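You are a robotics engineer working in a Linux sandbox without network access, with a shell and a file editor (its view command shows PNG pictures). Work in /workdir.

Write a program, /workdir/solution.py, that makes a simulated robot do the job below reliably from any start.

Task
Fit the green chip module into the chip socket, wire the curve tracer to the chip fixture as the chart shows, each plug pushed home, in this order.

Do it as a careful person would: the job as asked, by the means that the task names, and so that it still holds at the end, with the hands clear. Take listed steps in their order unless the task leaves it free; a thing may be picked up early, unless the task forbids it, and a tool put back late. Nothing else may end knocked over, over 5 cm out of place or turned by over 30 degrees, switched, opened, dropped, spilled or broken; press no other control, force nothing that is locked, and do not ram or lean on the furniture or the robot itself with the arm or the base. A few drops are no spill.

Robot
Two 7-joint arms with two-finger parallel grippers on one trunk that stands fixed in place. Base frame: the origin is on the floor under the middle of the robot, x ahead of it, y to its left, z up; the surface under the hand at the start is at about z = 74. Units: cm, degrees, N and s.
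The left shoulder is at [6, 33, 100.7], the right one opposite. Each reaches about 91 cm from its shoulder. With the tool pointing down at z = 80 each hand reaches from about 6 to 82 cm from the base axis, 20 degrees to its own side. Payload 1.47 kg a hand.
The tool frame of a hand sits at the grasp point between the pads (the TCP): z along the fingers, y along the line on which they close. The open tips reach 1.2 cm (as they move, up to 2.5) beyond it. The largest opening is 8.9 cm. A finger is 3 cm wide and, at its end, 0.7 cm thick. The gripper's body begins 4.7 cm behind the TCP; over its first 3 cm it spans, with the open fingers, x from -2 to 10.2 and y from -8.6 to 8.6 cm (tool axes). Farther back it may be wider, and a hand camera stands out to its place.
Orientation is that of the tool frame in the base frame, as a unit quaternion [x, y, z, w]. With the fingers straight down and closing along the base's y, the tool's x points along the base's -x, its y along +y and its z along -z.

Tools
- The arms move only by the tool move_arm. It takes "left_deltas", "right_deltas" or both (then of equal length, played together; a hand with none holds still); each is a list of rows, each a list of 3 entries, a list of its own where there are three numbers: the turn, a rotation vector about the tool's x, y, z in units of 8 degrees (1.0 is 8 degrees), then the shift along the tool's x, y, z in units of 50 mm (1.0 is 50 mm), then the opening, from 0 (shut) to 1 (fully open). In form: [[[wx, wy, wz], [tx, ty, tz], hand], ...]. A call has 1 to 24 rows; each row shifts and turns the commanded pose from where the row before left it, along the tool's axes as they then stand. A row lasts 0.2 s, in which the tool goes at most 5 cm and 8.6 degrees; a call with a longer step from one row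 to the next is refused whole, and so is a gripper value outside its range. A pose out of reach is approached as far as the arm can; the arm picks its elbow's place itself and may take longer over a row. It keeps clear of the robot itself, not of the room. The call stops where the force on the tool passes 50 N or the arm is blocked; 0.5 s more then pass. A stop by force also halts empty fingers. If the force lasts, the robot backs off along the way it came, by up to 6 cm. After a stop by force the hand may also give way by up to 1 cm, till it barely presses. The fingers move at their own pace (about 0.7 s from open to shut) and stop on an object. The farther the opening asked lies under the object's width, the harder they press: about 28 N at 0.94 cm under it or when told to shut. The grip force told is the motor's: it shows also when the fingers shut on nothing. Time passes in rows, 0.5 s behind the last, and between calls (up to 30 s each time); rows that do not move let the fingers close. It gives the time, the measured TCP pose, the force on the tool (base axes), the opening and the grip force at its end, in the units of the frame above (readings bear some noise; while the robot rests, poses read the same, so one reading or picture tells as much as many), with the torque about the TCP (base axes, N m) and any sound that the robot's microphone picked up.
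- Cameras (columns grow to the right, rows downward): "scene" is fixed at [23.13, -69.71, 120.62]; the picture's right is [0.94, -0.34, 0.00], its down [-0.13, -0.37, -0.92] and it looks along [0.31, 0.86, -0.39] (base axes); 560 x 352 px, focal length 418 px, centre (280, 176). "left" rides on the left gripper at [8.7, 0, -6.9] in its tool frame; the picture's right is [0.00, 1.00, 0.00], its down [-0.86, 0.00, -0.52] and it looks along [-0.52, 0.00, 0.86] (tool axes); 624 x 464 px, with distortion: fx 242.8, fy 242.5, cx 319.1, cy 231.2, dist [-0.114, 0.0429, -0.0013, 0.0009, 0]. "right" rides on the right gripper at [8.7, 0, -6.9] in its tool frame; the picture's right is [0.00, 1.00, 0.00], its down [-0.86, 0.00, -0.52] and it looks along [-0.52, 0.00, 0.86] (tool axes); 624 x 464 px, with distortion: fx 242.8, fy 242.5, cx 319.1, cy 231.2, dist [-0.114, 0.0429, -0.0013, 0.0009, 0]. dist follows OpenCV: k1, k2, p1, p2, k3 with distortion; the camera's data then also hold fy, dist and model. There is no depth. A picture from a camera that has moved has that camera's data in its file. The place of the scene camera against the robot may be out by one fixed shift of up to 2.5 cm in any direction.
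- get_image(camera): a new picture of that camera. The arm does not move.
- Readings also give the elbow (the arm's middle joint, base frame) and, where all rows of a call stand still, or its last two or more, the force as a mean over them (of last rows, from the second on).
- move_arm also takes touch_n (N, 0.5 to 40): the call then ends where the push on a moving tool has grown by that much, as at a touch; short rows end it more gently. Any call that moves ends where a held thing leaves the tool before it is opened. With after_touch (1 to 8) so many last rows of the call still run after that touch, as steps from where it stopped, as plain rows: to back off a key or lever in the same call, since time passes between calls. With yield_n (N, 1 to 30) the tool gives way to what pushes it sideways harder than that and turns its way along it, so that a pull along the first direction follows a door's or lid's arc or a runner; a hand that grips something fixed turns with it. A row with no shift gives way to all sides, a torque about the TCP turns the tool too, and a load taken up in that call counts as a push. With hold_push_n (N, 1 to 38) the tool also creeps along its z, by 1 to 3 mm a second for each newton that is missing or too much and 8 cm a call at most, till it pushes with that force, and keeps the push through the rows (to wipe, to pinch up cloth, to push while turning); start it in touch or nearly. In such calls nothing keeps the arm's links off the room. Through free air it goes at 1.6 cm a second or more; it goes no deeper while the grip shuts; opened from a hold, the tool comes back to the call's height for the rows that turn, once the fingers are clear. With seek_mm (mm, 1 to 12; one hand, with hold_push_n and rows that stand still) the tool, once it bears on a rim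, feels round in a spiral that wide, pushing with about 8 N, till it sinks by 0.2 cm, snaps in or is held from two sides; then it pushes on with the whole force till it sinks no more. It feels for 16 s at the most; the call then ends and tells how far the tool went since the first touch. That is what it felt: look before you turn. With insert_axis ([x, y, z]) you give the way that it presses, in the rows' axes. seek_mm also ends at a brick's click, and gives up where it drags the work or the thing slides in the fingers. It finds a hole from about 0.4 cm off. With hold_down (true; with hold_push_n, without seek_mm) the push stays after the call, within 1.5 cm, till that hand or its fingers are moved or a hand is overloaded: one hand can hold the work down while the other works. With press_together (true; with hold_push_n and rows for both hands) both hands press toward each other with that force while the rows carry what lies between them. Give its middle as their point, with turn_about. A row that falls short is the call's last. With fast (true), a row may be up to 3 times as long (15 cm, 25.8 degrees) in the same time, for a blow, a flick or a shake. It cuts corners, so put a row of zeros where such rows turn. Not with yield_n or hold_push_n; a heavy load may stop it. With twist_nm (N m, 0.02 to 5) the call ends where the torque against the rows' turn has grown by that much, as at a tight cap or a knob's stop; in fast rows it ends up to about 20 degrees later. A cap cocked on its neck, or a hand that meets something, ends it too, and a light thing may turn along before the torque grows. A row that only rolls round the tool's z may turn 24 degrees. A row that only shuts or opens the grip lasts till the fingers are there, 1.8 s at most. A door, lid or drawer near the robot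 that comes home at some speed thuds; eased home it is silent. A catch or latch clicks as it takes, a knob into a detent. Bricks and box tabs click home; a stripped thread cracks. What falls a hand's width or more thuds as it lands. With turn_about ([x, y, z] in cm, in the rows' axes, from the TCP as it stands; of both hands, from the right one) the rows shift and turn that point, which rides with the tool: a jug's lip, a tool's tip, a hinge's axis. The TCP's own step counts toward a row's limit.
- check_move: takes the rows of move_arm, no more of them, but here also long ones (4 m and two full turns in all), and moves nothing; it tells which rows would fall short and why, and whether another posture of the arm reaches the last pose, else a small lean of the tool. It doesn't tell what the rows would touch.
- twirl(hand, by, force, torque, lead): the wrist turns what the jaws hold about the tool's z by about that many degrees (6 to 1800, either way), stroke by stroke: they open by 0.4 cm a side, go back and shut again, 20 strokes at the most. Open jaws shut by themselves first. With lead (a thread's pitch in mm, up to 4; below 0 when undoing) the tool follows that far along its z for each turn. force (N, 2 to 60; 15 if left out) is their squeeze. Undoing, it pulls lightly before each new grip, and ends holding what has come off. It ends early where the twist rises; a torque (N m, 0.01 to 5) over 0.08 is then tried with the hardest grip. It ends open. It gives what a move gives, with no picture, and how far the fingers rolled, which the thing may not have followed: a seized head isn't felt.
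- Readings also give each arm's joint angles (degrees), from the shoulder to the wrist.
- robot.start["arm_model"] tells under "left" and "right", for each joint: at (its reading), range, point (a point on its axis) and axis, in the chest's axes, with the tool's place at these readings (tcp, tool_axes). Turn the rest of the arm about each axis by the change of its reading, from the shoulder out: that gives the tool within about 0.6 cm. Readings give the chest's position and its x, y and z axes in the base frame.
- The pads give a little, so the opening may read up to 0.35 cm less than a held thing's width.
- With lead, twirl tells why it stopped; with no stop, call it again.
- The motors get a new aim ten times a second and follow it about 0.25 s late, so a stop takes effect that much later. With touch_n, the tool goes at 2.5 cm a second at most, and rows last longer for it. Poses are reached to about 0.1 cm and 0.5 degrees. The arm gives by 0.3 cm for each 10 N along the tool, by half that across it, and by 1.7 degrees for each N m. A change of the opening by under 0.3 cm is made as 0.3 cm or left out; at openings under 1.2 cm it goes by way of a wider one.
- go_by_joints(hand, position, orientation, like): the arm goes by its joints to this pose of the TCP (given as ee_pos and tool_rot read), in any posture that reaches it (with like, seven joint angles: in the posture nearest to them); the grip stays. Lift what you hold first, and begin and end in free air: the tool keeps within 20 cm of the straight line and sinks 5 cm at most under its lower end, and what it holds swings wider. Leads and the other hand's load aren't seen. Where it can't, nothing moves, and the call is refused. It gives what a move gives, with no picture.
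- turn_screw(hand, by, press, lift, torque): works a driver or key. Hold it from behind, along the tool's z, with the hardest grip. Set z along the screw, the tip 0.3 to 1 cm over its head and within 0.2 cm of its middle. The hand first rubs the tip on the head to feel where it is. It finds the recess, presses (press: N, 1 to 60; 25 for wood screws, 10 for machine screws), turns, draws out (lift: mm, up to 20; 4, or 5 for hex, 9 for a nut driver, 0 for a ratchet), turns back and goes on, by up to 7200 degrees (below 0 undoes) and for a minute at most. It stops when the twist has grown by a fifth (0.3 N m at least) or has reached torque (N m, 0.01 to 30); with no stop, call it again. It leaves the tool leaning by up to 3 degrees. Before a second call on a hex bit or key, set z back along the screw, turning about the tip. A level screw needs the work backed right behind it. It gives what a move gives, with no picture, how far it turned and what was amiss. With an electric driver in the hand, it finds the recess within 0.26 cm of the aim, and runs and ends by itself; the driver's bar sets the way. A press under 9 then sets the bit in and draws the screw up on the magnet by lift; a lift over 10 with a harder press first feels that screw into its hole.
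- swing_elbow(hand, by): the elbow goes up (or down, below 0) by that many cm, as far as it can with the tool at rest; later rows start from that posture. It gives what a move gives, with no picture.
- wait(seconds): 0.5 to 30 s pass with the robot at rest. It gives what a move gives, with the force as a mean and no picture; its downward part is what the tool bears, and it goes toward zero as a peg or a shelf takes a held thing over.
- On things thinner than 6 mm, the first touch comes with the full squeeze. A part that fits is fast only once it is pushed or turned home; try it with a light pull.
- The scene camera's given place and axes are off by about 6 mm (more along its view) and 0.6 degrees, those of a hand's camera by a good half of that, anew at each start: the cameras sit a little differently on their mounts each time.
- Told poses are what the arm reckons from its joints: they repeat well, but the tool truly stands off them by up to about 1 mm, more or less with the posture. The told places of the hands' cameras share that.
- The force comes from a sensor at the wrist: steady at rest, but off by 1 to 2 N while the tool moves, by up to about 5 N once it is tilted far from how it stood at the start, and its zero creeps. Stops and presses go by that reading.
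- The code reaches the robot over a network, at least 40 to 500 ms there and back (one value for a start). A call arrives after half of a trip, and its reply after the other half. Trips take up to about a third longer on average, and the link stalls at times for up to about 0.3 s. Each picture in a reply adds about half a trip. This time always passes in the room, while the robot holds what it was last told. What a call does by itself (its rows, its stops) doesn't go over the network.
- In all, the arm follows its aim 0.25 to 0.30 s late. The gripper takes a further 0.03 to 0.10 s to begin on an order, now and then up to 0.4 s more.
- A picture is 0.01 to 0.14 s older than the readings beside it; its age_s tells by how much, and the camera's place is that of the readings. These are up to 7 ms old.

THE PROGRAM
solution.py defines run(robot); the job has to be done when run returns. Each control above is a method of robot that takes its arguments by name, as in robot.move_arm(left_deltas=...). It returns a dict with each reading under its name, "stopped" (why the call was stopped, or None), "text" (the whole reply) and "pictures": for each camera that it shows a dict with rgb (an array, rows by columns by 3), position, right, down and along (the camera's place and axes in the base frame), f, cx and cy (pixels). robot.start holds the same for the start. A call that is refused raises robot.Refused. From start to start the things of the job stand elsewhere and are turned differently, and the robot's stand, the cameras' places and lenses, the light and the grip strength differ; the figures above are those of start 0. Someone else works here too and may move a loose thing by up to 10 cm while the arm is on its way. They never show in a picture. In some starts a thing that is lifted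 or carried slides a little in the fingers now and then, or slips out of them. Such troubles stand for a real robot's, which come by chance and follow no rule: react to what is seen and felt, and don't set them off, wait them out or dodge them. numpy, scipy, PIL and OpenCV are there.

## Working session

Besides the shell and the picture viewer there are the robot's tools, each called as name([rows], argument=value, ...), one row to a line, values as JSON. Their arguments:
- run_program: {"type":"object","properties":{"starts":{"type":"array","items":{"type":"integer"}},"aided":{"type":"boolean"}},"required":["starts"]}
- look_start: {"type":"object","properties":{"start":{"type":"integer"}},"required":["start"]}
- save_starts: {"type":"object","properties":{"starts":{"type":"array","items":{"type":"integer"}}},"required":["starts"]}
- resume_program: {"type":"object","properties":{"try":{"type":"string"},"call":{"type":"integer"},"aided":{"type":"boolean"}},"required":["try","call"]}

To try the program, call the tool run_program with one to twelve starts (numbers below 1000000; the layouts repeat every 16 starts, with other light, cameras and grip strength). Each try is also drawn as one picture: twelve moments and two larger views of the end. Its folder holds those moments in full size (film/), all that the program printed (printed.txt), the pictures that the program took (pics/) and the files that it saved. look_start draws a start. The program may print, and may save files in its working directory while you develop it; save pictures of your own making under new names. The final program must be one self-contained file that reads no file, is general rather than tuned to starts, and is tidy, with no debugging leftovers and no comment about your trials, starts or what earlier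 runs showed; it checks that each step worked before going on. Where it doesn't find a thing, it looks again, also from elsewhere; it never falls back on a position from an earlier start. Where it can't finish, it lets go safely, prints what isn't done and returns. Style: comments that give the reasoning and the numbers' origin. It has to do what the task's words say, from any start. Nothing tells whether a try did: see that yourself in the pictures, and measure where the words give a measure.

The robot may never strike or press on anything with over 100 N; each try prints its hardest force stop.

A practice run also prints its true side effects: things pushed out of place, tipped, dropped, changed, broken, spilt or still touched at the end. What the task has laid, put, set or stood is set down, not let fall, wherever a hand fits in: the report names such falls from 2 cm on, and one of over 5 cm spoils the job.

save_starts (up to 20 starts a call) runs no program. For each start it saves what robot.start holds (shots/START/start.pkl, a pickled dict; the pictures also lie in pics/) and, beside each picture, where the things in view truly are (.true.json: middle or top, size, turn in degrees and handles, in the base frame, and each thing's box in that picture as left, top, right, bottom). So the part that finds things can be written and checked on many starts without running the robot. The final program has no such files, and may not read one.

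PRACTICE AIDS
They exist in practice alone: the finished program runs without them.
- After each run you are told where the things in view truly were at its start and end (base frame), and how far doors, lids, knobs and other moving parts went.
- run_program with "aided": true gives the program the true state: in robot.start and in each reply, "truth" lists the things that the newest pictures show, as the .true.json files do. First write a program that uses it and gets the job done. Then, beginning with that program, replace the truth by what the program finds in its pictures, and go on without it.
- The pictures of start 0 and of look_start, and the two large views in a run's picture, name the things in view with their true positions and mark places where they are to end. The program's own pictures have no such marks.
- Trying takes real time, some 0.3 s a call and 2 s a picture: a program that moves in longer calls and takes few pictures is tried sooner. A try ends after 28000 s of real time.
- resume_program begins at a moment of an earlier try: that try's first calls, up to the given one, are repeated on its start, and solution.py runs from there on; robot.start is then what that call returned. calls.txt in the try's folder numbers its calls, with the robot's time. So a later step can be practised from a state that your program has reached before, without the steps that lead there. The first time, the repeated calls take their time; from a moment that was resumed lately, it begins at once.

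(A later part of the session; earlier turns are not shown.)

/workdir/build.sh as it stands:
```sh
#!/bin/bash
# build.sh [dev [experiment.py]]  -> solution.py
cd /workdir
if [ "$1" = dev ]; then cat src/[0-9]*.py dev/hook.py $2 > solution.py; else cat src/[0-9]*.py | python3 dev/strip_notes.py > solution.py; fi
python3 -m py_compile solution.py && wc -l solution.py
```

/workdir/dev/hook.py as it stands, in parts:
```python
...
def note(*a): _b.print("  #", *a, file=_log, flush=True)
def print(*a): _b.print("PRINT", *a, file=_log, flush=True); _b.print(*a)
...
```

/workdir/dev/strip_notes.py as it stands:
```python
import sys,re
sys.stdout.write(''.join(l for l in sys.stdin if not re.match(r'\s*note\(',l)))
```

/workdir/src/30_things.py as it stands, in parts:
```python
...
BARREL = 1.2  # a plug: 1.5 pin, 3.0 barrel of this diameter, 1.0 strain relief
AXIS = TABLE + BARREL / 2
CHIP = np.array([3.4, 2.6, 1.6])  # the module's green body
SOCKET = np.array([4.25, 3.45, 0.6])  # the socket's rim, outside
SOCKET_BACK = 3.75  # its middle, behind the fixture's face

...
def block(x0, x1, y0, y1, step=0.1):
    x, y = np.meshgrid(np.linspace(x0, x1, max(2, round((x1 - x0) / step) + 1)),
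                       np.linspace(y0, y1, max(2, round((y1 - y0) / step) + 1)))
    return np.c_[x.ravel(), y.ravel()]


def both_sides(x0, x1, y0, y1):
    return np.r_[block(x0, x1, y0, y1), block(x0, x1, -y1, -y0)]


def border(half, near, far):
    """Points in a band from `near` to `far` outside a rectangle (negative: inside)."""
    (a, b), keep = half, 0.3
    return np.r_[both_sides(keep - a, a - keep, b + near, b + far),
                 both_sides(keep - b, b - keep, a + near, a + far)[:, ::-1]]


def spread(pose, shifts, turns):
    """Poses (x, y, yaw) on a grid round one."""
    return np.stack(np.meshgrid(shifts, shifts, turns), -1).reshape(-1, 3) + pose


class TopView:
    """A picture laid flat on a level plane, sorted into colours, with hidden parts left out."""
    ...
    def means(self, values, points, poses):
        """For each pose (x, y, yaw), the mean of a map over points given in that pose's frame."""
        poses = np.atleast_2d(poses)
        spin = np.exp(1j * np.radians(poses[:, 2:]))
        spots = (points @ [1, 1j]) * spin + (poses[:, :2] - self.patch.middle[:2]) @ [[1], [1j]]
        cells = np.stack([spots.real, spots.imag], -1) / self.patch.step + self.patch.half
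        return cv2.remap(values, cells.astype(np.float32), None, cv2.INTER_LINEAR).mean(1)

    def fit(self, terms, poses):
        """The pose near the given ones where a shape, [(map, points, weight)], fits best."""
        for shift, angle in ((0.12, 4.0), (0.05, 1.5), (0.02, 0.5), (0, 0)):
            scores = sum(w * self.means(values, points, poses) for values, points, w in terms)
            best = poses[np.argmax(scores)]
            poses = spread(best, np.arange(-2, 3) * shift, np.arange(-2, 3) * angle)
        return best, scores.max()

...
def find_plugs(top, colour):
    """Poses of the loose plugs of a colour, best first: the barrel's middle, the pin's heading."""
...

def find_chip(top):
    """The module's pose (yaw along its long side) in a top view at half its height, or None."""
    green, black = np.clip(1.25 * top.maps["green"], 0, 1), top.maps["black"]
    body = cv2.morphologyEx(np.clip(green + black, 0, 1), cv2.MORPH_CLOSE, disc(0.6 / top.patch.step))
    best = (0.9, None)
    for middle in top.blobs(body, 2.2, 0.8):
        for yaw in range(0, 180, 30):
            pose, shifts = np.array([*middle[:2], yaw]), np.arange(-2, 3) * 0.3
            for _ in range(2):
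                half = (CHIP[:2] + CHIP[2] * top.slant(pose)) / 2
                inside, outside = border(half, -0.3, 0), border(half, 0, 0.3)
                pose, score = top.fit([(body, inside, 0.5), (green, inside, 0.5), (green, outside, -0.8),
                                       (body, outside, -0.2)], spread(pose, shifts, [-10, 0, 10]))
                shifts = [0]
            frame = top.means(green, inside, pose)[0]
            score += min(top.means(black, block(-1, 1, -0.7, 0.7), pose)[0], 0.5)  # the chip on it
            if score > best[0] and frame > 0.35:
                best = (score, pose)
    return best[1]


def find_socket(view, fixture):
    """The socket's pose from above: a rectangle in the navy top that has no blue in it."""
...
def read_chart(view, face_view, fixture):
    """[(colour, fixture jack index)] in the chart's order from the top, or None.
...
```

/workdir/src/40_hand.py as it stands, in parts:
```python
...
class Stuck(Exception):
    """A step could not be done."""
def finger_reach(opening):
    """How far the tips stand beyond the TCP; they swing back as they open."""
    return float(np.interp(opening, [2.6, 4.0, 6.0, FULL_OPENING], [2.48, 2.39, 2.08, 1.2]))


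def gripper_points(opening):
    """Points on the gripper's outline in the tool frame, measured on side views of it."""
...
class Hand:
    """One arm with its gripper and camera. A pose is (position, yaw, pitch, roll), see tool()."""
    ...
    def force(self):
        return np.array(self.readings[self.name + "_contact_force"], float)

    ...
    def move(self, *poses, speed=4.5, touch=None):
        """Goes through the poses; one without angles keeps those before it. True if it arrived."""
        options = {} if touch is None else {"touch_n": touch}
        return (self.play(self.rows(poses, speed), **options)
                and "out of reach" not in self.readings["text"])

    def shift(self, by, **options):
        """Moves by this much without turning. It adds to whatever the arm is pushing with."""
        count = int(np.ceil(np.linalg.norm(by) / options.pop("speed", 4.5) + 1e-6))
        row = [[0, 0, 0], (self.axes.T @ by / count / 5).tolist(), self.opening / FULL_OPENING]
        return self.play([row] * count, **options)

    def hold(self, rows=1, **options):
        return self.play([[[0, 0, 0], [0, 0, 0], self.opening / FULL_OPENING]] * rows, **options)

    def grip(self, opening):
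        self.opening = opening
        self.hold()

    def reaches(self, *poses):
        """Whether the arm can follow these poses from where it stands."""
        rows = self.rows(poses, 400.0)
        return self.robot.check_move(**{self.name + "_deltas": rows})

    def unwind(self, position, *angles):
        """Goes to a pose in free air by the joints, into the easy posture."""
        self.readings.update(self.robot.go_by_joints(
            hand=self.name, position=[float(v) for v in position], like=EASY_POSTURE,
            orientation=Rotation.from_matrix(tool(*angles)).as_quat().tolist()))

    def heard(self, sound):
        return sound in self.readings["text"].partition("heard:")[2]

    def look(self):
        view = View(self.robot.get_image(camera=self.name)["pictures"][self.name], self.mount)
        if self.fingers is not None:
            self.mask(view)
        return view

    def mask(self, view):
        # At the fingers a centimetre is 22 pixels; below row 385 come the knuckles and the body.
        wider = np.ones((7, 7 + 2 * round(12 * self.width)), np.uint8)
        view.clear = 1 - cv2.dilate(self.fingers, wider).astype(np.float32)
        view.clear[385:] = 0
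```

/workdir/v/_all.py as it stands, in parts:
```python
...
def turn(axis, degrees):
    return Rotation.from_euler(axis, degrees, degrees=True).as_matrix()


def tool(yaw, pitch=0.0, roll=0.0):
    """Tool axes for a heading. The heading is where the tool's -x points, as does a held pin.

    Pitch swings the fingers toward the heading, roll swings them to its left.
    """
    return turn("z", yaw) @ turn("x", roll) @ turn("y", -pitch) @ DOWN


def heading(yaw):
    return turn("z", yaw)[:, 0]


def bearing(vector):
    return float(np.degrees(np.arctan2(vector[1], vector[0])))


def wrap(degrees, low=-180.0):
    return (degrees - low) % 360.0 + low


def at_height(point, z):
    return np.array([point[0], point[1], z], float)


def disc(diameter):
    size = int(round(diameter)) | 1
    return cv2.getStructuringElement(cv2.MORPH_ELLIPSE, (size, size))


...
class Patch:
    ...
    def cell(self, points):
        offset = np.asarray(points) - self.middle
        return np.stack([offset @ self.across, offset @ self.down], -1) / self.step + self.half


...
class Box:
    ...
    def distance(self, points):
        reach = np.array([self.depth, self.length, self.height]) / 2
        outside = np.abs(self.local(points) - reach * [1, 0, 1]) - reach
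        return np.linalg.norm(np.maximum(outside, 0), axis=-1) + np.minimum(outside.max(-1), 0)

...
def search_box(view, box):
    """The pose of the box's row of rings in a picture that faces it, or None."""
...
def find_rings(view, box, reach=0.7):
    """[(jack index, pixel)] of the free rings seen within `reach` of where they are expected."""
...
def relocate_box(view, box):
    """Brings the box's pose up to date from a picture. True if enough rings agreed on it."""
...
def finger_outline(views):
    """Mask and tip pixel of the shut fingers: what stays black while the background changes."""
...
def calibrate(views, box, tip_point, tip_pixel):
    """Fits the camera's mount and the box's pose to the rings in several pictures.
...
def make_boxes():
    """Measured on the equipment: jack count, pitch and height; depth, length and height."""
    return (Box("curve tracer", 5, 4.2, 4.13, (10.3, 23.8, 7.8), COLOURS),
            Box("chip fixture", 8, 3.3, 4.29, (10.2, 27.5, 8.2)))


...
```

```bash
cd /workdir; python3 - <<'E'
s=open('src/40_hand.py').read()
a=s.index('    def reaches'); b=s.index('    def unwind')
s=s[:a]+s[b:]
open('src/40_hand.py','w').write(s)
s=open('src/30_things.py').read()
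s=s.replace("SOCKET_BACK = 3.75","SOCKET_BACK = 3.8")
s=s.replace('''def find_chip(top):''','''def follow_cord(top, colour, plug):
    """Poses a centimetre apart along the cord behind a plug, each heading back toward it."""
    pose = np.r_[plug[:2] - 2.0 * heading(plug[2])[:2], plug[2]]
    line, path = block(-2.2, -0.3, -0.1, 0.1), []
    for _ in range(50):
        poses = spread(pose, [0], np.arange(-50, 51, 5))
        # Looking 2 cm ahead, and a liking for straight on, carry the search across other cords.
        cover = top.means(top.maps[colour], line, poses)
        best = np.argmax(cover - np.abs(poses[:, 2] - pose[2]) / 500)
        if cover[best] < 0.25:
            break
        pose = poses[best] - np.r_[heading(poses[best, 2])[:2], 0]
        path.append(pose)
    return path


def find_chip(top):''')
open('src/30_things.py','w').write(s)
E
cat > src/50_job.py <<'E'
# ---------------------------------------------------------------- the job
TRAVEL = 87.0  # TCP height at which the fingertips clear the boxes and the fitted module
GRIP_BACK = 0.6  # the TCP behind the barrel's middle: the pads then stop 0.6 short of the panel
PIN_TIP = 3.0  # the pin's tip ahead of the barrel's middle
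PIN = 1.5
STIFFNESS = 20.0  # N per cm of push asked, arm and pads together
TUG = 6.0  # N: more than a lead drags with, less than pulls a plug out or moves a box


class Grasp:
    """A way to take hold. `square` grasps are exact enough to fit the thing without setting it down."""

    def __init__(self, cost, position, angles, opening, square=False, along=0.0):
        self.cost, self.position, self.angles = cost, position, angles
        self.opening, self.square, self.along = opening, square, along


class Job:
    def __init__(self, robot):
        self.robot = robot
        readings = dict(robot.start)
        self.hands = self.left, self.right = [Hand(robot, readings, n) for n in ("left", "right")]
        self.boxes = self.tracer, self.fixture = make_boxes()
        self.wiring = None
        self.failed = []  # grasps that came to nothing, so that they are not simply repeated

    # ------------------------------------------------------------ getting about
    def hand_at(self, box):
        return self.left if box is self.tracer else self.right

    def travel(self, hand, position, *angles, **options):
        """Up, across and down to a pose, after the other hand has made way."""
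        other = self.right if hand is self.left else self.left
        lacking = 32 - hand.side * (position[1] - other.position[1])
        if lacking > 1:
            aside = at_height(other.position - [0, hand.side * lacking, 0], max(other.position[2], 95))
            other.move((at_height(other.position, aside[2]),), (aside,))
        height = max(TRAVEL, position[2])
        poses = [(at_height(hand.position, TRAVEL),)] if hand.position[2] < TRAVEL - 1 else []
        poses += [(at_height(position, height), *angles)]
        poses += [(position,)] if position[2] < height else []
        if hand.move(*poses, **options) or hand.readings["stopped"]:
            return not hand.readings["stopped"]
        hand.unwind(at_height(position, height + 5), *angles)
        return hand.move((position, *angles), **options)

    def lookout(self, hand, offset=(0, 0)):
        """A picture from 32 cm above the hand's half of the table in front of the boxes."""
        box = self.tracer if hand is self.left else self.fixture
        position = box.point(offset[0] - 11, offset[1] + 8 * hand.side, 25.5)
        hand.opening = min(hand.opening, 2.2)
        if np.linalg.norm(hand.position - position) > 1 or abs(hand.angles[0]) > 3:
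            self.travel(hand, position, 0)
        if not -165 < hand.last_joint < -90:
            hand.unwind(position, 0)
        return hand.look()

    def table_view(self, view, height=AXIS):
        return TopView(view, self.boxes, at_height(view.origin + [8, 0, 0], height), (48, 64))

    def search(self, hand):
        """Pictures from ever more places, for as long as the caller wants another."""
        other = self.right if hand is self.left else self.left
        for viewer, offset in ((hand, (0, 0)), (hand, (3, 17 * hand.side)), (hand, (-4, -18 * hand.side)),
                               (other, (0, 0)), (hand, (14, 19 * hand.side)), (hand, (-8, 8 * hand.side)),
                               (other, (3, 17 * other.side)), (other, (14, 19 * other.side))):
            yield self.lookout(viewer, offset)

    def clearance(self, position, angles, opening):
        """How far the gripper would stay from the boxes, the chart and the plugs in their jacks."""
        points = position + gripper_points(opening) @ tool(*angles).T
        gaps = [box.distance(points) for box in self.boxes]
        # The chart's foot is 12.5 cm behind the tracer's face, and it leans away.
        gaps.append(12.0 + 0.5 * (points[:, 2] - TABLE) - self.tracer.local(points)[:, 0])
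        module = np.abs(self.fixture.local(points) - [SOCKET_BACK, 0, 0]) - [2.2, 1.8, 10.2]
        gaps.append(module.max(1))
        for box in self.boxes:
            for index in box.plugged:
                column = np.abs(box.local(points) - [-2.3, box.offsets[index], 0])
                gaps.append((column - [2.3, 0.7, box.jack_height + 0.7]).max(1))
        return np.min(gaps)

    # ------------------------------------------------------------ first look
    def get_bearings(self):
        """Finds both boxes, calibrates both hand cameras on them and reads the chart."""
        for hand, y in ((self.right, -14.0), (self.left, 26.0)):
            hand.grip(0)
            hand.unwind([36.0, y, 96.0], 0, 35)
        faces = {box: self.locate(self.hand_at(box), box) for box in self.boxes}
        for x, y, z in ((-6, -8, 33), (-3, -16, 31), (-9, 0, 35), (0, -10, 29)):
            self.travel(self.right, self.fixture.point(x, y, z), 0, 45)
            self.wiring = read_chart(self.right.look(), faces[self.fixture], self.fixture)
            if self.wiring:
                print("Chart:", ", ".join(f"{c} to jack {j + 1}" for c, j in self.wiring))
                return
        raise Stuck("the chart could not be read")

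    def locate(self, hand, box):
        """Finds a box and calibrates the hand's camera. Returns a near view of the box's face."""
        start = hand.position
        for offset in ((0, 0, 0), (4, -12, 0), (4, 10, 0), (10, 0, -3), (-4, 0, 4)):
            if any(offset):
                self.travel(hand, start + offset, 0, 35)
            views, tip = [hand.look()], hand.position + hand.axes @ FINGERTIP
            box.pose = search_box(views[0], box)
            if box.pose is None:
                continue
            for x, y, z, pitch in ((-8.5, 0, 14, 35), (-7.5, 5 * hand.side, 13, 0), (-11, 8 * hand.side, 25.5, 0)):
                self.travel(hand, box.point(x, y, z), 0, pitch)
                views.append(hand.look())
            hand.fingers, tip_pixel = finger_outline(views)
            for view in views:
                hand.mask(view)
            miss = calibrate(views, box, tip, tip_pixel)
            note(box.name, box.pose, "mount", hand.mount[:3], np.degrees(hand.mount[3:]), "miss", miss)
            if miss < 0.5 and len(find_rings(views[1], box)) == len(box.offsets):
                return views[1]
            hand.mount[:] = 0
        raise Stuck(f"the {box.name} was not found")

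    # ------------------------------------------------------------ handling in general
    def choose(self, grasps):
        """The cheapest grasp that has room, or None."""
        def cost(grasp):
            return grasp.cost + 1.5 * sum(np.linalg.norm(grasp.position - old.position) < 0.6
                                          and abs(wrap(grasp.angles[0] - old.angles[0])) < 20
                                          for old in self.failed)

        for grasp in sorted(grasps, key=cost):
            if self.clearance(grasp.position, grasp.angles, grasp.opening) > 0.3:
                return grasp
        return None

    def take(self, hand, grasp, widths):
        """Goes down and shuts the fingers. True if they hold something of the expected width."""
        hand.opening = grasp.opening
        self.travel(hand, grasp.position + 2.2 * UP, *grasp.angles)
        hand.shift(grasp.position + 1.3 * UP - hand.position)
        hand.shift(grasp.position - hand.position, touch=4)
        short = hand.position[2] - grasp.position[2]
        if short < 0.4:
            hand.grip(0)
            note("took", grasp.position, grasp.angles, "short %.2f width %.2f" % (short, hand.width))
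            if widths[0] <= hand.width <= widths[1]:
                grasp.square &= short < 0.2
                grasp.position = hand.position
                return True
            hand.grip(grasp.opening)
        self.failed.append(grasp)
        return False

    def set_down(self, hand, grasp, position, *angles):
        """Carries what the hand holds to a place on the table, and lets go there."""
        low = grasp.position[2]
        high = low + 5 if self.clearance(at_height(hand.position, low), angles, 2.2) > 5 else TRAVEL - 2
        hand.move((at_height(hand.position, max(high, hand.position[2])),),
                  (at_height(position, high), *angles), touch=TUG)
        hand.move((at_height(hand.position, low + 1.2),), touch=TUG)
        hand.shift((low - 0.1 - hand.position[2]) * UP, touch=3)
        hand.grip(grasp.opening)

    def free_spot(self, top, pose, side, anchor=None):
        """The nearest bare place for a plug, well off the boxes and the table's edge."""
        poses = spread([*pose[:2], 90 * side], np.arange(-24, 24.1, 1.5), [0])
        points = np.c_[poses[:, :2], np.full(len(poses), AXIS)]
        cost = np.linalg.norm(poses[:, :2] - pose[:2], axis=1)
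        cost += 300 * (1 - top.means(top.bare, block(-4, 4, -2.4, 2.4, 0.2), poses))
        cost += 30 * (1 - top.means(top.bare, block(-6, 6, -5, 5, 0.4), poses))
        cost += 100 * (np.min([box.distance(points) for box in self.boxes], 0) < 9.5)
        cost += 100 * (self.fixture.local(points)[:, 0] > -2)
        if anchor is not None:
            cost += 100 * (np.linalg.norm(points - anchor, axis=1) > 42)  # the cord is 49 cm long
        return poses[np.argmin(cost)]

    def rake(self, hand, points):
        """Draws a thing away from a box with the shut fingers, by the first point they can reach."""
        for point in points:
            box = min(self.boxes, key=lambda b: b.distance(point))
            gap = box.distance(point)
            out = np.array([box.distance(point + 0.1 * axis) - gap for axis in np.eye(3)]) * [1, 1, 0]
            out /= np.linalg.norm(out) + 1e-9
            for roll in range(20, 46, 5):
                angles = (bearing(out) - 90 * hand.side, 0, -roll * hand.side)
                # The lowest edge of the slanted fingertips comes down between box and thing.
                edge = at_height(point + out * (max(gap - 1.7, 1.5) - gap), TABLE + 0.08)
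                position = edge - tool(*angles) @ [0, 0.7 * hand.side, finger_reach(0)]
                if gap > 0.6 and self.clearance(position, angles, 0) > 0.2:
                    note("rake", point, "gap", gap, angles)
                    hand.opening = 0
                    self.travel(hand, position + 2 * UP, *angles)
                    hand.shift(position - hand.position, touch=4)
                    hand.shift(out * (6.2 - box.distance(edge + UP)), speed=0.5, touch=12)
                    hand.shift(1.5 * UP - 0.5 * out)
                    return True
        return False

    # ------------------------------------------------------------ the chip module
    def chip_grasps(self, top, pose):
        clutter = 1 - top.bare
        cv2.fillConvexPoly(clutter, np.round(top.patch.cell(
            block(-2.2, 2.2, -1.6, 1.6, 9)[[0, 1, 3, 2]] @ turn("z", pose[2]).T[:2] + at_height(pose, 0)
        )).astype(np.int32), 0)
        for twist in range(0, 360, 15):
            yaw, askew = pose[2] + twist, twist % 90 != 0
            width = np.abs(heading(twist)[:2]) @ CHIP[1::-1]
            opening = width + 1.2
            # The tips stay 0.8 above the module's foot, to clear the socket's rim (and any cord).
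            position = at_height(pose, TABLE + 0.8 + finger_reach(width))
            touched = top.means(clutter, both_sides(-1.5, 1.5, width / 2 + 0.3, opening / 2 + 0.8),
                                [*pose[:2], yaw])[0]
            cost = (3 * askew + 0.5 * (twist % 180 != 0) + 4 * touched
                    + abs(wrap(-yaw, -10) - 80) / 150)
            yield Grasp(cost, position, (yaw, 0, 0), opening, not askew, twist)

    def hover(self, hand, pose, yaw, height, lift=0.0):
        """A fine top view of a thing from just above, where the fingers do not yet hide it."""
        self.travel(hand, at_height(pose, TRAVEL + lift) + lift / 4 * heading(yaw), yaw, 0, 0)
        return TopView(hand.look(), self.boxes, at_height(pose, height), (28, 28), 0.06)

    def chip_seated(self):
        """Looks down on the socket. True if the module sits in it, squarely and at full depth."""
        middle = self.fixture.point(SOCKET_BACK, 0, self.fixture.height + CHIP[2] / 2)
        self.travel(self.right, at_height(middle, 95), self.fixture.yaw)
        view = self.right.look()
        top = TopView(view, [], at_height(middle, middle[2] + CHIP[2] / 2), (12, 12), 0.05)
        green, start = top.maps["green"], [*middle[:2], self.fixture.yaw]
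        pose, score = top.fit([(green, border(CHIP[:2] / 2, -0.3, 0), 1.0),
                               (green, border(CHIP[:2] / 2, 0.3, 0.6), -1.0)],
                              spread(start, np.arange(-3, 4) * 0.2, [0]))
        note("chip seated?", score, pose - start)
        return score > 0.3 and np.hypot(*(pose - start)[:2]) < 0.5, view

    def fit_chip(self):
        hand, middle = self.right, TABLE + CHIP[2] / 2
        for _ in range(8):
            seated, view = self.chip_seated()
            if seated:
                return
            socket = find_socket(view, self.fixture)
            socket = self.fixture.point(SOCKET_BACK, 0, 0) if socket is None else at_height(socket, 0)
            for view in self.search(hand):
                wide = self.table_view(view, middle)
                pose = find_chip(wide)
                if pose is not None:
                    break
            else:
                raise Stuck("the chip module was not found")
            grasp = self.choose(self.chip_grasps(wide, pose))
            top = self.hover(hand, pose, grasp.angles[0] if grasp else -90, middle, 2)
            pose = find_chip(top)
            note("chip", pose, "socket", self.fixture.local(socket))
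            if pose is None:
                continue
            grasp = self.choose(self.chip_grasps(top, pose))
            if grasp is None:
                self.rake(hand, [at_height(pose, middle)])
            elif not grasp.square:
                if self.take(hand, grasp, (2.3, 4.5)):
                    self.set_down(hand, grasp, self.free_spot(wide, pose, -1), -60)
            elif self.take(hand, grasp, np.array([-0.3, 0.15]) + grasp.opening - 1.2):
                self.seat_chip(hand, grasp, socket)
        raise Stuck("the chip module is not in its socket")

    def seat_chip(self, hand, grasp, socket):
        width = hand.width
        seat = at_height(socket, grasp.position[2] + self.fixture.height)
        yaw = self.fixture.yaw - grasp.along % 180
        above = seat[2] + 2.0
        hand.move((at_height(hand.position, above),), (at_height(seat, above), yaw), speed=3)
        if abs(hand.width - width) > 0.3:
            return
        hand.move((seat + 1.3 * UP, yaw))
        hand.shift(seat + 0.9 * UP - hand.position)
        hand.shift(seat - 0.3 * UP - hand.position, touch=3)
        note("chip touch", hand.position - seat)
        if hand.position[2] > seat[2] + 0.25:
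            hand.hold(4, hold_push_n=8, seek_mm=5)
            note("chip seek", hand.position - seat)
        if hand.position[2] > seat[2] + 0.25:
            hand.shift(2 * UP)
            self.set_down(hand, grasp, grasp.position, *grasp.angles)
            return
        # Let go, then press it home with the shut fingertips on its top.
        hand.shift(max(hand.force[2], 0) / 33 * UP)
        hand.grip(grasp.opening)
        hand.shift(2.5 * UP)
        hand.grip(0)
        hand.shift(-2.5 * UP, touch=4)
        hand.shift(-0.8 * UP, speed=0.2)
        note("chip pressed", hand.position - seat, hand.force)

    # ------------------------------------------------------------ the leads
    def clutter(self, top, colour, pose):
        """Maps of what is not this plug: cords and all, and things too thick to reach over."""
        local = (top.patch.points - at_height(pose, 0)) @ turn("z", pose[2])
        own = (np.abs(local[..., 1]) < 0.85) & (np.abs(local[..., 0]) < 3.4)
        other = np.max([m * ~own if name in (colour, "black") else m for name, m in top.maps.items()], 0)
        other = cv2.morphologyEx((other > 0.55).astype(np.float32), cv2.MORPH_OPEN, np.ones((2, 2)))
        return other, cv2.morphologyEx(other, cv2.MORPH_OPEN, disc(0.8 / top.patch.step))

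    def plug_grasps(self, hand, top, colour, pose):
        """All ways to pinch the plug: square on the barrel, awkwardly on it, or by its cord."""
        anything, thick = self.clutter(top, colour, pose)

        def covered(values, points, at=pose):
            return top.means(values, points, at)[0]

        def awkward(yaw):  # headings near the last joint's end stop, or a long way round
            turned = wrap(hand.side * yaw, -50)
            return 10.0 * (not -12 < turned < 285) + 0.3 * (turned > 200)

        for opening in (2.2, 1.8):
            edge = opening / 2 + 0.75
            if covered(anything, block(-2.2, 1.4, -edge, edge)) < 0.01:
                position = at_height(pose, AXIS + 2.05) - GRIP_BACK * heading(pose[2])
                yield Grasp(2.2 - opening + awkward(pose[2]), position, (pose[2], 0, 0), opening, True)
            for back in (GRIP_BACK, -0.3, 1.4, -1.2, 2.0, -2.0):
                pads = block(-back - 1.6, -back + 1.6, -edge, edge)
                cords = covered(anything, pads)
                across = covered(anything, block(-back - 1.6, -back + 1.6, -0.5, 0.5))
                mess = 2 * cords + 25 * across + 40 * covered(thick, pads)
                for roll in (0, 6, -6, 12, -12):
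                    # The lower tip stays just off the table, or off the cords that lie under it.
                    room = BARREL / 2 - (0.35 if cords > 0.01 else 0.1)
                    depth = room - (opening / 2 + 0.7) * abs(np.sin(np.radians(roll)))
                    for yaw in (pose[2], pose[2] + 180):
                        axes = tool(yaw, 0, roll)
                        position = (at_height(pose, AXIS) - back * heading(pose[2])
                                    - (finger_reach(opening) - max(depth, 0.15)) * axes[:, 2])
                        cost = (1.2 + mess + awkward(yaw) + 0.2 * abs(back - GRIP_BACK) + abs(roll) / 30
                                + 5 * max(0.15 - depth, 0) + 0.3 * (yaw != pose[2]) + 0.5 * (2.2 - opening))
                        yield Grasp(cost, position, (yaw, 0, roll), opening, False, back)
        for count, spot in enumerate(follow_cord(top, colour, pose)[2:14], 5):
            anything, _ = self.clutter(top, colour, spot)
            if covered(anything, block(-1.8, 1.8, -1.7, 1.7), spot) < 0.01:
                position = at_height(spot, TABLE + 0.03 + finger_reach(1.8))
                for yaw in (spot[2], spot[2] + 180):
                    yield Grasp(2.6 + count / 20 + awkward(yaw), position, (yaw, 0, 0), 1.8, False, count)

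    def pick_plug(self, hand, wide, colour, pose, keep=True):
        """Returns the grasp if the hand now holds the plug squarely. Otherwise (and without `keep`)
        it brings the plug to a better place, or tries to, and returns None."""
        hand.opening = 2.2
        yaw = pose[2] if -12 < wrap(hand.side * pose[2], -50) < 285 else pose[2] + 180
        top = self.hover(hand, pose, yaw, AXIS, 0)
        near = [p for p in find_plugs(top, colour) if np.hypot(*(p - pose)[:2]) < 11]
        note(colour, "wide", pose, "near", near)
        if not near:
            self.phantoms.append(pose)
            return None
        pose, rough = min(near, key=lambda p: np.hypot(*(p - pose)[:2])), pose
        if np.hypot(*(pose - rough)[:2]) > 2.5:
            return None
        grasp = self.choose(self.plug_grasps(hand, top, colour, pose))
        note("grasp", None if grasp is None else vars(grasp))
        point = at_height(pose, AXIS)
        cramped = min(box.distance(point) for box in self.boxes) < 5.5
        if grasp is None or (cramped and grasp.cost > 2.6):
            points = [point - s * heading(pose[2]) for s in (0, 1.5, -1.5)]
            points += [at_height(spot, AXIS) for spot in follow_cord(top, colour, pose)[1:8]]
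            if self.rake(hand, points) or grasp is None:
                return None
        if grasp.along > 3:
            # Drawn on by its cord, the plug slides to the free place where the cord was taken.
            if self.take(hand, grasp, (0, 0.6)):
                behind = grasp.position - point
                behind *= np.array([1, 1, 0]) * (grasp.along + 1) / np.hypot(*behind[:2])
                hand.shift(1.5 * UP, touch=TUG)
                while self.clearance(hand.position + behind, grasp.angles, 1.8) < 1 and behind @ behind < 900:
                    behind -= heading(self.fixture.yaw)
                hand.shift(behind, touch=TUG)
                hand.shift(-1.2 * UP, touch=3)
                hand.grip(1.8)
            return None
        if not self.take(hand, grasp, (1.0, 1.35)):
            return None
        if grasp.square and keep:
            return grasp
        anchor = next((box.jack(i) for box in self.boxes for i, c in box.plugged.items() if c == colour), None)
        spot = self.free_spot(wide, pose, hand.side, anchor)
        self.set_down(hand, grasp, at_height(spot, 0) - grasp.along * heading(spot[2]),
                      spot[2] + grasp.angles[0] - pose[2], 0, 0)
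        return None

    def loose_plugs(self, top, colour):
        return [pose for pose in find_plugs(top, colour)
                if all(np.hypot(*(pose - old)[:2]) > 0.7 for old in self.phantoms)]

    def make_room(self, box, index, colour):
        """Moves other leads' plugs from under a jack, where they could not be reached later."""
        hand = self.hand_at(box)
        for _ in range(4):
            wide = self.table_view(self.lookout(hand))
            done = {colour} | set(self.fixture.plugged.values())
            under = [(other, pose) for other in COLOURS if other not in done
                     for pose in self.loose_plugs(wide, other)
                     if np.all(np.abs(box.local(at_height(pose, 0))[:2] - [0, box.offsets[index]]) < [7, 5])]
            if not under:
                break
            self.pick_plug(hand, wide, *under[0], keep=False)

    def connect(self, box, index, colour):
        """Puts a plug of this colour into a jack."""
        hand = self.hand_at(box)
        self.phantoms, self.failed = [], []
        self.make_room(box, index, colour)
        for _ in range(14):
            for view in self.search(hand):
                wide = self.table_view(view)
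                plugs = self.loose_plugs(wide, colour)
                if plugs:
                    break
            else:
                raise Stuck(f"no loose {colour} plug was found")
            pose = max(plugs, key=lambda p: hand.side * p[1])
            grasp = self.pick_plug(hand, wide, colour, pose)
            if grasp is None:
                continue
            if self.insert(hand, grasp, box, index):
                box.plugged[index] = colour
                self.lookout(hand)
                return
            if hand.width > 0.8:
                spot = self.free_spot(wide, np.r_[box.point(-12, box.offsets[index], 0)[:2], 0], hand.side)
                self.set_down(hand, grasp, spot, spot[2], 0, 0)
        raise Stuck(f"the {colour} plug is not in the {box.name}")

    def insert(self, hand, grasp, box, index):
        """Carries the held plug to its jack and pushes it home. True if it snapped in."""
        tip = np.array([-GRIP_BACK - PIN_TIP, 0, grasp.position[2] - AXIS])

        def to(depth):
            """The shift that brings the pin's tip on the jack's axis, this far past the panel."""
            return box.jack(index) + depth * heading(box.yaw) - hand.position - hand.axes @ tip

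        def depth():
            return -to(0) @ heading(box.yaw)

        # From a little aside the fingers do not hide the jack, and the box may have been nudged.
        sighting = box.point(-7.5, box.offsets[index] - 5 * hand.side, 12.5)
        self.travel(hand, hand.position)
        if not hand.move((at_height(hand.position, sighting[2]),), (sighting, box.yaw, 0, 0), touch=TUG):
            note("carry stopped", hand.force)
            return False
        before = box.pose.copy()
        found = relocate_box(hand.look(), box)
        note("sighted", found, box.pose - before)
        if not 1.0 < hand.width < 1.35:
            return False
        hand.move((at_height(hand.position + to(-2.6), sighting[2] - 2), box.yaw), (hand.position + to(-2.6),), speed=2)
        for stand_off in (-1.5, -0.6):
            hand.shift(to(stand_off))
        note("aim error", to(depth()))
        hand.shift(to(1.0), speed=0.2, touch=4)
        ahead = heading(box.yaw)
        note("touch at %.2f" % depth(), to(depth()))
        home = hand.heard("snap")
        if not home and depth() < 0.9:
            hand.hold(4, hold_push_n=8, seek_mm=5, insert_axis=[-1, 0, 0])
            home = hand.heard("snap")
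            note("seek to %.2f" % depth(), to(depth()))
        while not home and 0.3 < depth() < PIN + 0.6 and -hand.force @ ahead < 21:
            hand.shift(0.3 * ahead, speed=0.1)
            home = hand.heard("snap")
        note("home", home, "depth %.2f force %.1f" % (depth(), -hand.force @ ahead), to(depth()))
        hand.shift(min(hand.force @ ahead, 0) / STIFFNESS * ahead)
        if home:
            note("unloaded depth %.2f" % depth(), to(depth()))
            hand.grip(2.2)
        else:
            hand.shift(to(-2.5), speed=0.5)
        return home

    def wire(self):
        for colour, jack in self.wiring:
            self.connect(self.tracer, COLOURS.index(colour), colour)
            self.connect(self.fixture, jack, colour)


def run(robot):
    job = Job(robot)
    try:
        job.get_bearings()
        job.fit_chip()
        job.wire()
        print("Done.")
    except Stuck as trouble:
        print("Not finished:", trouble)
E
./build.sh dev
```

```text
1222 solution.py
```

run_program(starts=[32,36], aided=true)

```text
start 32: the program ran to its end; ended at 634 s after 294 calls; force stops 0; side effects: none; picture: runs/011_start32/film.png
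truly, at the start (base frame, cm): green chip module middle [64.9, -23.2, 74.9], turned -63.0 degrees; chip socket top [62.2, -0.3, 82.2], turned -86.0 degrees; blue test lead middle [36.0, 7.6, 74.2]; blue test plug middle [36.1, 34.6, 74.6], turned 0.0 degrees; blue test plug middle [35.8, -19.5, 74.6], turned 179.0 degrees; red test lead middle [41.4, 22.1, 74.2]; red test plug middle [39.4, 49.1, 74.6], turned -176.0 degrees; red test plug middle [43.6, -4.8, 74.6], turned 5.0 degrees; green test lead middle [56.0, 22.0, 74.2]; green test plug middle [57.9, 48.4, 74.6], turned 178.0 degrees; green test plug middle [53.4, -4.0, 74.6], turned 14.0 degrees; black test lead middle [51.6, 10.0, 74.2]; black test plug middle [51.8, 37.0, 74.6], turned 168.0 degrees; black test plug middle [51.7, -17.1, 74.6], turned 19.0 degrees; yellow test lead middle [55.4, 15.0, 74.3]; yellow test plug middle [55.2, 42.1, 74.6], turned 177.0 degrees
truly, at the end (base frame, cm): green chip module middle [62.2, -0.3, 83.1], turned 94.0 degrees; chip socket top [62.2, -0.3, 82.2], turned -86.0 degrees; blue test lead middle [35.9, 7.6, 74.2]; blue test plug middle [36.1, 34.6, 74.6], turned 0.0 degrees; blue test plug middle [35.8, -19.5, 74.6], turned 174.0 degrees; red test lead middle [41.6, 27.5, 75.0]; red test plug middle [59.1, 36.9, 78.2], turned 87.0 degrees; red test plug middle [41.3, 4.3, 74.6], turned -170.0 degrees; green test lead middle [56.0, 22.0, 74.2]; green test plug middle [57.8, 48.5, 74.6], turned 168.0 degrees; green test plug middle [53.3, -4.1, 74.6], turned -172.0 degrees; black test lead middle [51.6, 10.0, 74.2]; black test plug middle [51.8, 37.0, 74.6], turned 166.0 degrees; black test plug middle [51.7, -17.1, 74.6], turned 19.0 degrees; yellow test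 lead middle [52.6, 16.8, 74.4]; yellow test plug middle [49.4, 43.6, 74.6], turned 180.0 degrees
Chart: red to jack 2, yellow to jack 3, green to jack 8, blue to jack 6, black to jack 5
Not finished: the red plug is not in the chip fixture

start 36: the program ran to its end; ended at 781 s after 410 calls; force stops 0; side effects: none; picture: runs/011_start36/film.png
truly, at the start (base frame, cm): green chip module middle [72.5, -33.8, 74.9], turned 0.0 degrees; chip socket top [68.9, -11.5, 82.2], turned -90.0 degrees; blue test lead middle [42.8, 10.6, 74.2]; blue test plug middle [42.9, 37.7, 74.6], turned 0.0 degrees; blue test plug middle [42.5, -16.4, 74.6], turned 179.0 degrees; red test lead middle [49.3, -9.1, 74.3]; red test plug middle [49.1, 17.8, 74.6], turned 178.0 degrees; red test plug middle [49.0, -36.0, 74.6], turned 1.0 degrees; green test lead middle [51.2, 3.2, 74.3]; green test plug middle [50.8, 29.9, 74.6], turned 179.0 degrees; green test plug middle [49.8, -23.6, 74.6], turned -4.0 degrees; black test lead middle [55.3, -2.1, 74.2]; black test plug middle [57.2, 24.9, 74.6], turned 169.0 degrees; black test plug middle [53.4, -29.1, 74.6], turned 38.0 degrees; yellow test lead middle [59.8, 5.9, 74.2]; yellow test plug middle [58.8, 32.9, 74.6], turned 6.0 degrees
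truly, at the end (base frame, cm): green chip module middle [69.6, -11.7, 83.1], turned 91.0 degrees; chip socket top [69.7, -11.7, 82.2], turned -90.0 degrees; blue test lead middle [53.5, -1.0, 75.6]; blue test plug middle [64.0, 14.3, 78.2], turned -86.0 degrees; blue test plug middle [64.7, -16.6, 78.2], turned -90.0 degrees; red test lead middle [54.7, 14.2, 76.0]; red test plug middle [63.9, 26.9, 78.2], turned 88.0 degrees; red test plug middle [64.7, -3.4, 78.2], turned -96.0 degrees; green test lead middle [56.3, -2.0, 76.1]; green test plug middle [64.1, 18.5, 78.2], turned 88.0 degrees; green test plug middle [64.8, -23.2, 78.2], turned -92.0 degrees; black test lead middle [54.8, 3.3, 75.9]; black test plug middle [64.0, 10.1, 78.2], turned -90.0 degrees; black test plug middle [64.7, -13.4, 78.2], turned -89.0 degrees; yellow test lead middle [56.0, 12.8, 75.8]; yellow test plug middle [64.0, 22.7, 78.2], turned 88.0 degrees
Chart: red to jack 2, yellow to jack 3, green to jack 8, blue to jack 6, black to jack 5
Done.
```

```bash
cd /workdir; ls runs | tail -8; wc -l src/* dev/hook.py; cat build.sh
```

```text
010_start26
010_start27
010_start28
010_start29
010_start30
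010_start31
011_start32
011_start36
  124 src/10_geometry.py
  207 src/20_boxes.py
  226 src/30_things.py
  132 src/40_hand.py
  488 src/50_job.py
   45 dev/hook.py
 1222 total
#!/bin/bash
# build.sh [dev [experiment.py]]  -> solution.py
cd /workdir
if [ "$1" = dev ]; then cat src/[0-9]*.py dev/hook.py $2 > solution.py; else cat src/[0-9]*.py | python3 dev/strip_notes.py > solution.py; fi
python3 -m py_compile solution.py && wc -l solution.py
```

```bash
cd /workdir; cat src/40_hand.py; cat dev/hook.py
```

```text
# ---------------------------------------------------------------- a hand
FULL_OPENING = 8.89
# A posture with the elbow out, in which the last joint has room for a heading of 0.
EASY_POSTURE = [86.0, -51.0, -59.0, 138.5, -43.0, 78.0, -129.0]


class Stuck(Exception):
    """A step could not be done."""


def finger_reach(opening):
    """How far the tips stand beyond the TCP; they swing back as they open."""
    return float(np.interp(opening, [2.6, 4.0, 6.0, FULL_OPENING], [2.48, 2.39, 2.08, 1.2]))


def gripper_points(opening):
    """Points on the gripper's outline in the tool frame, measured on side views of it."""
    tip, pad = finger_reach(opening), opening / 2
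    knuckle = np.array([5.2 + 0.42 * opening, -3.65 - 0.3 * opening])
    points = [(x, pad + y, z) for x in (-1.5, 0, 1.5)
              for y, z in ((0, tip), (0.7, tip), (1.35, tip - 1), (1.35, -1))]
    points += [(x, y, z) for x in (-0.8, 0.8) for y, z in np.linspace([pad + 1.35, -1.2], knuckle, 6)]
    points += [(x, y, -4.7) for x in (-2.3, 2.6) for y in (0, 2.6, 5.2)]  # the body
    points += [(-3.1, 5.2, -9), (3.3, 5.2, -9), (-5.7, 1.8, -7.8)]
    points += [(7.0, 2.2, -7.7), (9.6, 2.2, -6.0), (10.8, 2.2, -8.0)]  # the camera
    points = np.array(points)
    return np.r_[points, points * [1, -1, 1]]


class Hand:
    """One arm with its gripper and camera. A pose is (position, yaw, pitch, roll), see tool()."""

    def __init__(self, robot, readings, name):
        self.robot, self.readings, self.name = robot, readings, name
        self.side = 1 if name == "left" else -1
        self.opening = min(self.width, FULL_OPENING)
        self.mount = np.zeros(6)
        self.fingers = None  # where the shut fingers are in the picture

    @property
    def position(self):
        return np.array(self.readings[self.name + "_ee_pos"], float)

    @property
    def axes(self):
        return Rotation.from_quat(self.readings[self.name + "_tool_rot"]).as_matrix()

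    @property
    def force(self):
        return np.array(self.readings[self.name + "_contact_force"], float)

    @property
    def width(self):
        return self.readings[self.name + "_gripper_width"]

    @property
    def last_joint(self):
        return self.readings[self.name + "_joint angles"][6]

    @property
    def angles(self):
        """Yaw, pitch and roll. The last joint reads about -150 at a yaw of 0, and counts turns."""
        yaw, roll, pitch = Rotation.from_matrix(self.axes @ DOWN).as_euler("ZXY", degrees=True)
        return np.array([self.side * wrap(self.side * yaw, self.last_joint + 150 - 180), -pitch, roll])

    def rows(self, poses, speed):
        """Rows through the poses at `speed` cm a row. Turns keep off the last joint's end stop."""
        rows, here, angles, axes = [], self.position, self.angles, self.axes
        for position, *goal in poses:
            goal = np.r_[goal, 0, 0][:3] if goal else angles.copy()
            goal[0] = self.side * wrap(self.side * goal[0], -50)
            count = int(np.ceil(max(np.linalg.norm(position - here) / speed,
                                    np.linalg.norm(goal - angles) / 7.0, 1)))
            shift = (position - here) / count
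            for step in np.linspace(angles, goal, count + 1)[1:]:
                spin = Rotation.from_matrix(axes.T @ tool(*step)).as_rotvec(degrees=True)
                rows.append([(spin / 8).tolist(), (axes.T @ shift / 5).tolist(),
                             self.opening / FULL_OPENING])
                axes = tool(*step)
            here, angles = np.array(position, float), goal
        return rows

    def play(self, rows, **options):
        """Runs rows, 24 to a call. False if the robot stopped them."""
        for first in range(0, len(rows), 24):
            part = {self.name + "_deltas": rows[first:first + 24]}
            self.readings.update(self.robot.move_arm(**part, **options))
            if self.readings["stopped"]:
                return False
        return True

    def move(self, *poses, speed=4.5, touch=None):
        """Goes through the poses; one without angles keeps those before it. True if it arrived."""
        options = {} if touch is None else {"touch_n": touch}
        return (self.play(self.rows(poses, speed), **options)
                and "out of reach" not in self.readings["text"])

    def shift(self, by, **options):
        """Moves by this much without turning. It adds to whatever the arm is pushing with."""
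        count = int(np.ceil(np.linalg.norm(by) / options.pop("speed", 4.5) + 1e-6))
        row = [[0, 0, 0], (self.axes.T @ by / count / 5).tolist(), self.opening / FULL_OPENING]
        return self.play([row] * count, **options)

    def hold(self, rows=1, **options):
        return self.play([[[0, 0, 0], [0, 0, 0], self.opening / FULL_OPENING]] * rows, **options)

    def grip(self, opening):
        self.opening = opening
        self.hold()

    def unwind(self, position, *angles):
        """Goes to a pose in free air by the joints, into the easy posture."""
        self.readings.update(self.robot.go_by_joints(
            hand=self.name, position=[float(v) for v in position], like=EASY_POSTURE,
            orientation=Rotation.from_matrix(tool(*angles)).as_quat().tolist()))

    def heard(self, sound):
        return sound in self.readings["text"].partition("heard:")[2]

    def look(self):
        view = View(self.robot.get_image(camera=self.name)["pictures"][self.name], self.mount)
        if self.fingers is not None:
            self.mask(view)
        return view

    def mask(self, view):
        # At the fingers a centimetre is 22 pixels; below row 385 come the knuckles and the body.
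        wider = np.ones((7, 7 + 2 * round(12 * self.width)), np.uint8)
        view.clear = 1 - cv2.dilate(self.fingers, wider).astype(np.float32)
        view.clear[385:] = 0




# ======================================================================== DEV ONLY
import builtins as _b, pickle as _pk, time as _tm, traceback as _tb, inspect as _ins
_log = open("log.txt", "w")
np.set_printoptions(precision=2, suppress=True, linewidth=200)
def note(*a): _b.print("  #", *a, file=_log, flush=True)
def print(*a): _b.print("PRINT", *a, file=_log, flush=True); _b.print(*a)
class _Proxy:
    def __init__(s, r): s._r = r; s.start = r.start; s.Refused = r.Refused; s.n = 0; s.k = 0; s.truth = r.start.get("truth"); s.t0 = _tm.time()
    def _who(s):
        return "/".join(f.function for f in _ins.stack(0)[2:9] if f.function not in ("play", "move", "call", "run", "_real_run", "<module>", "hold", "shift", "look"))[:46]
    def __getattr__(s, name):
        def call(**kw):
            s.k += 1
            try: r = getattr(s._r, name)(**kw)
            except s.Refused as e:
                note("REFUSED", name, e); raise
            if name == "get_image":
                s.n += 1; s.truth = r.get("truth"); cam = kw["camera"]; p = dict(r["pictures"][cam])
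                p["png"] = cv2.imencode(".png", p.pop("rgb")[..., ::-1])[1]
                job = globals().get("_job")
                st = None if job is None else dict(boxes=[(b.pose, dict(b.plugged)) for b in job.boxes], hands={h.name: (h.mount.copy(), h.width, h.position, h.axes, None if h.fingers is None else np.packbits(h.fingers)) for h in job.hands})
                _pk.dump(dict(pic=p, cam=cam, truth=s.truth, state=st), open(f"p{s.n:03d}.pkl", "wb"))
                _b.print(f"{s.k} PIC {s.n} {cam} {s._who()}", file=_log, flush=True)
            elif name == "check_move":
                _b.print(s.k, "check", r["text"][:160].replace("\n", " "), file=_log, flush=True)
            else:
                h = kw.get("hand") or ("left" if "left_deltas" in kw else "right")
                o = {k: v for k, v in kw.items() if k not in ("left_deltas", "right_deltas", "hand", "like", "position", "orientation")}
                ex = [l for l in r["text"].split("\n") if l and not l.startswith(("left_", "right_", "chest", "time_s"))]
                ex = " | ".join(l[:150] for l in ex if "as much as was asked" not in l)
                _b.print(s.k, f"[{r['time_s']:.0f}/{_tm.time()-s.t0:.0f}]", h[0].upper(), s._who(), len(kw.get(h + "_deltas", [])), o or "", r[h + "_ee_pos"], "F", r[h + "_contact_force"], "w", r[h + "_gripper_width"], "j7", r[h + "_joint angles"][6], "STOP" if r["stopped"] else "", ex, file=_log, flush=True)
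            return r
        return call
_init = Job.__init__
def _init2(self, robot):
    global _job
    _init(self, robot); _job = self
Job.__init__ = _init2
_real_run = run
def run(robot):
    try: (globals().get("experiment") or _real_run)(_Proxy(robot))
    except Exception:
        _tb.print_exc(file=_log); _log.flush(); raise
```

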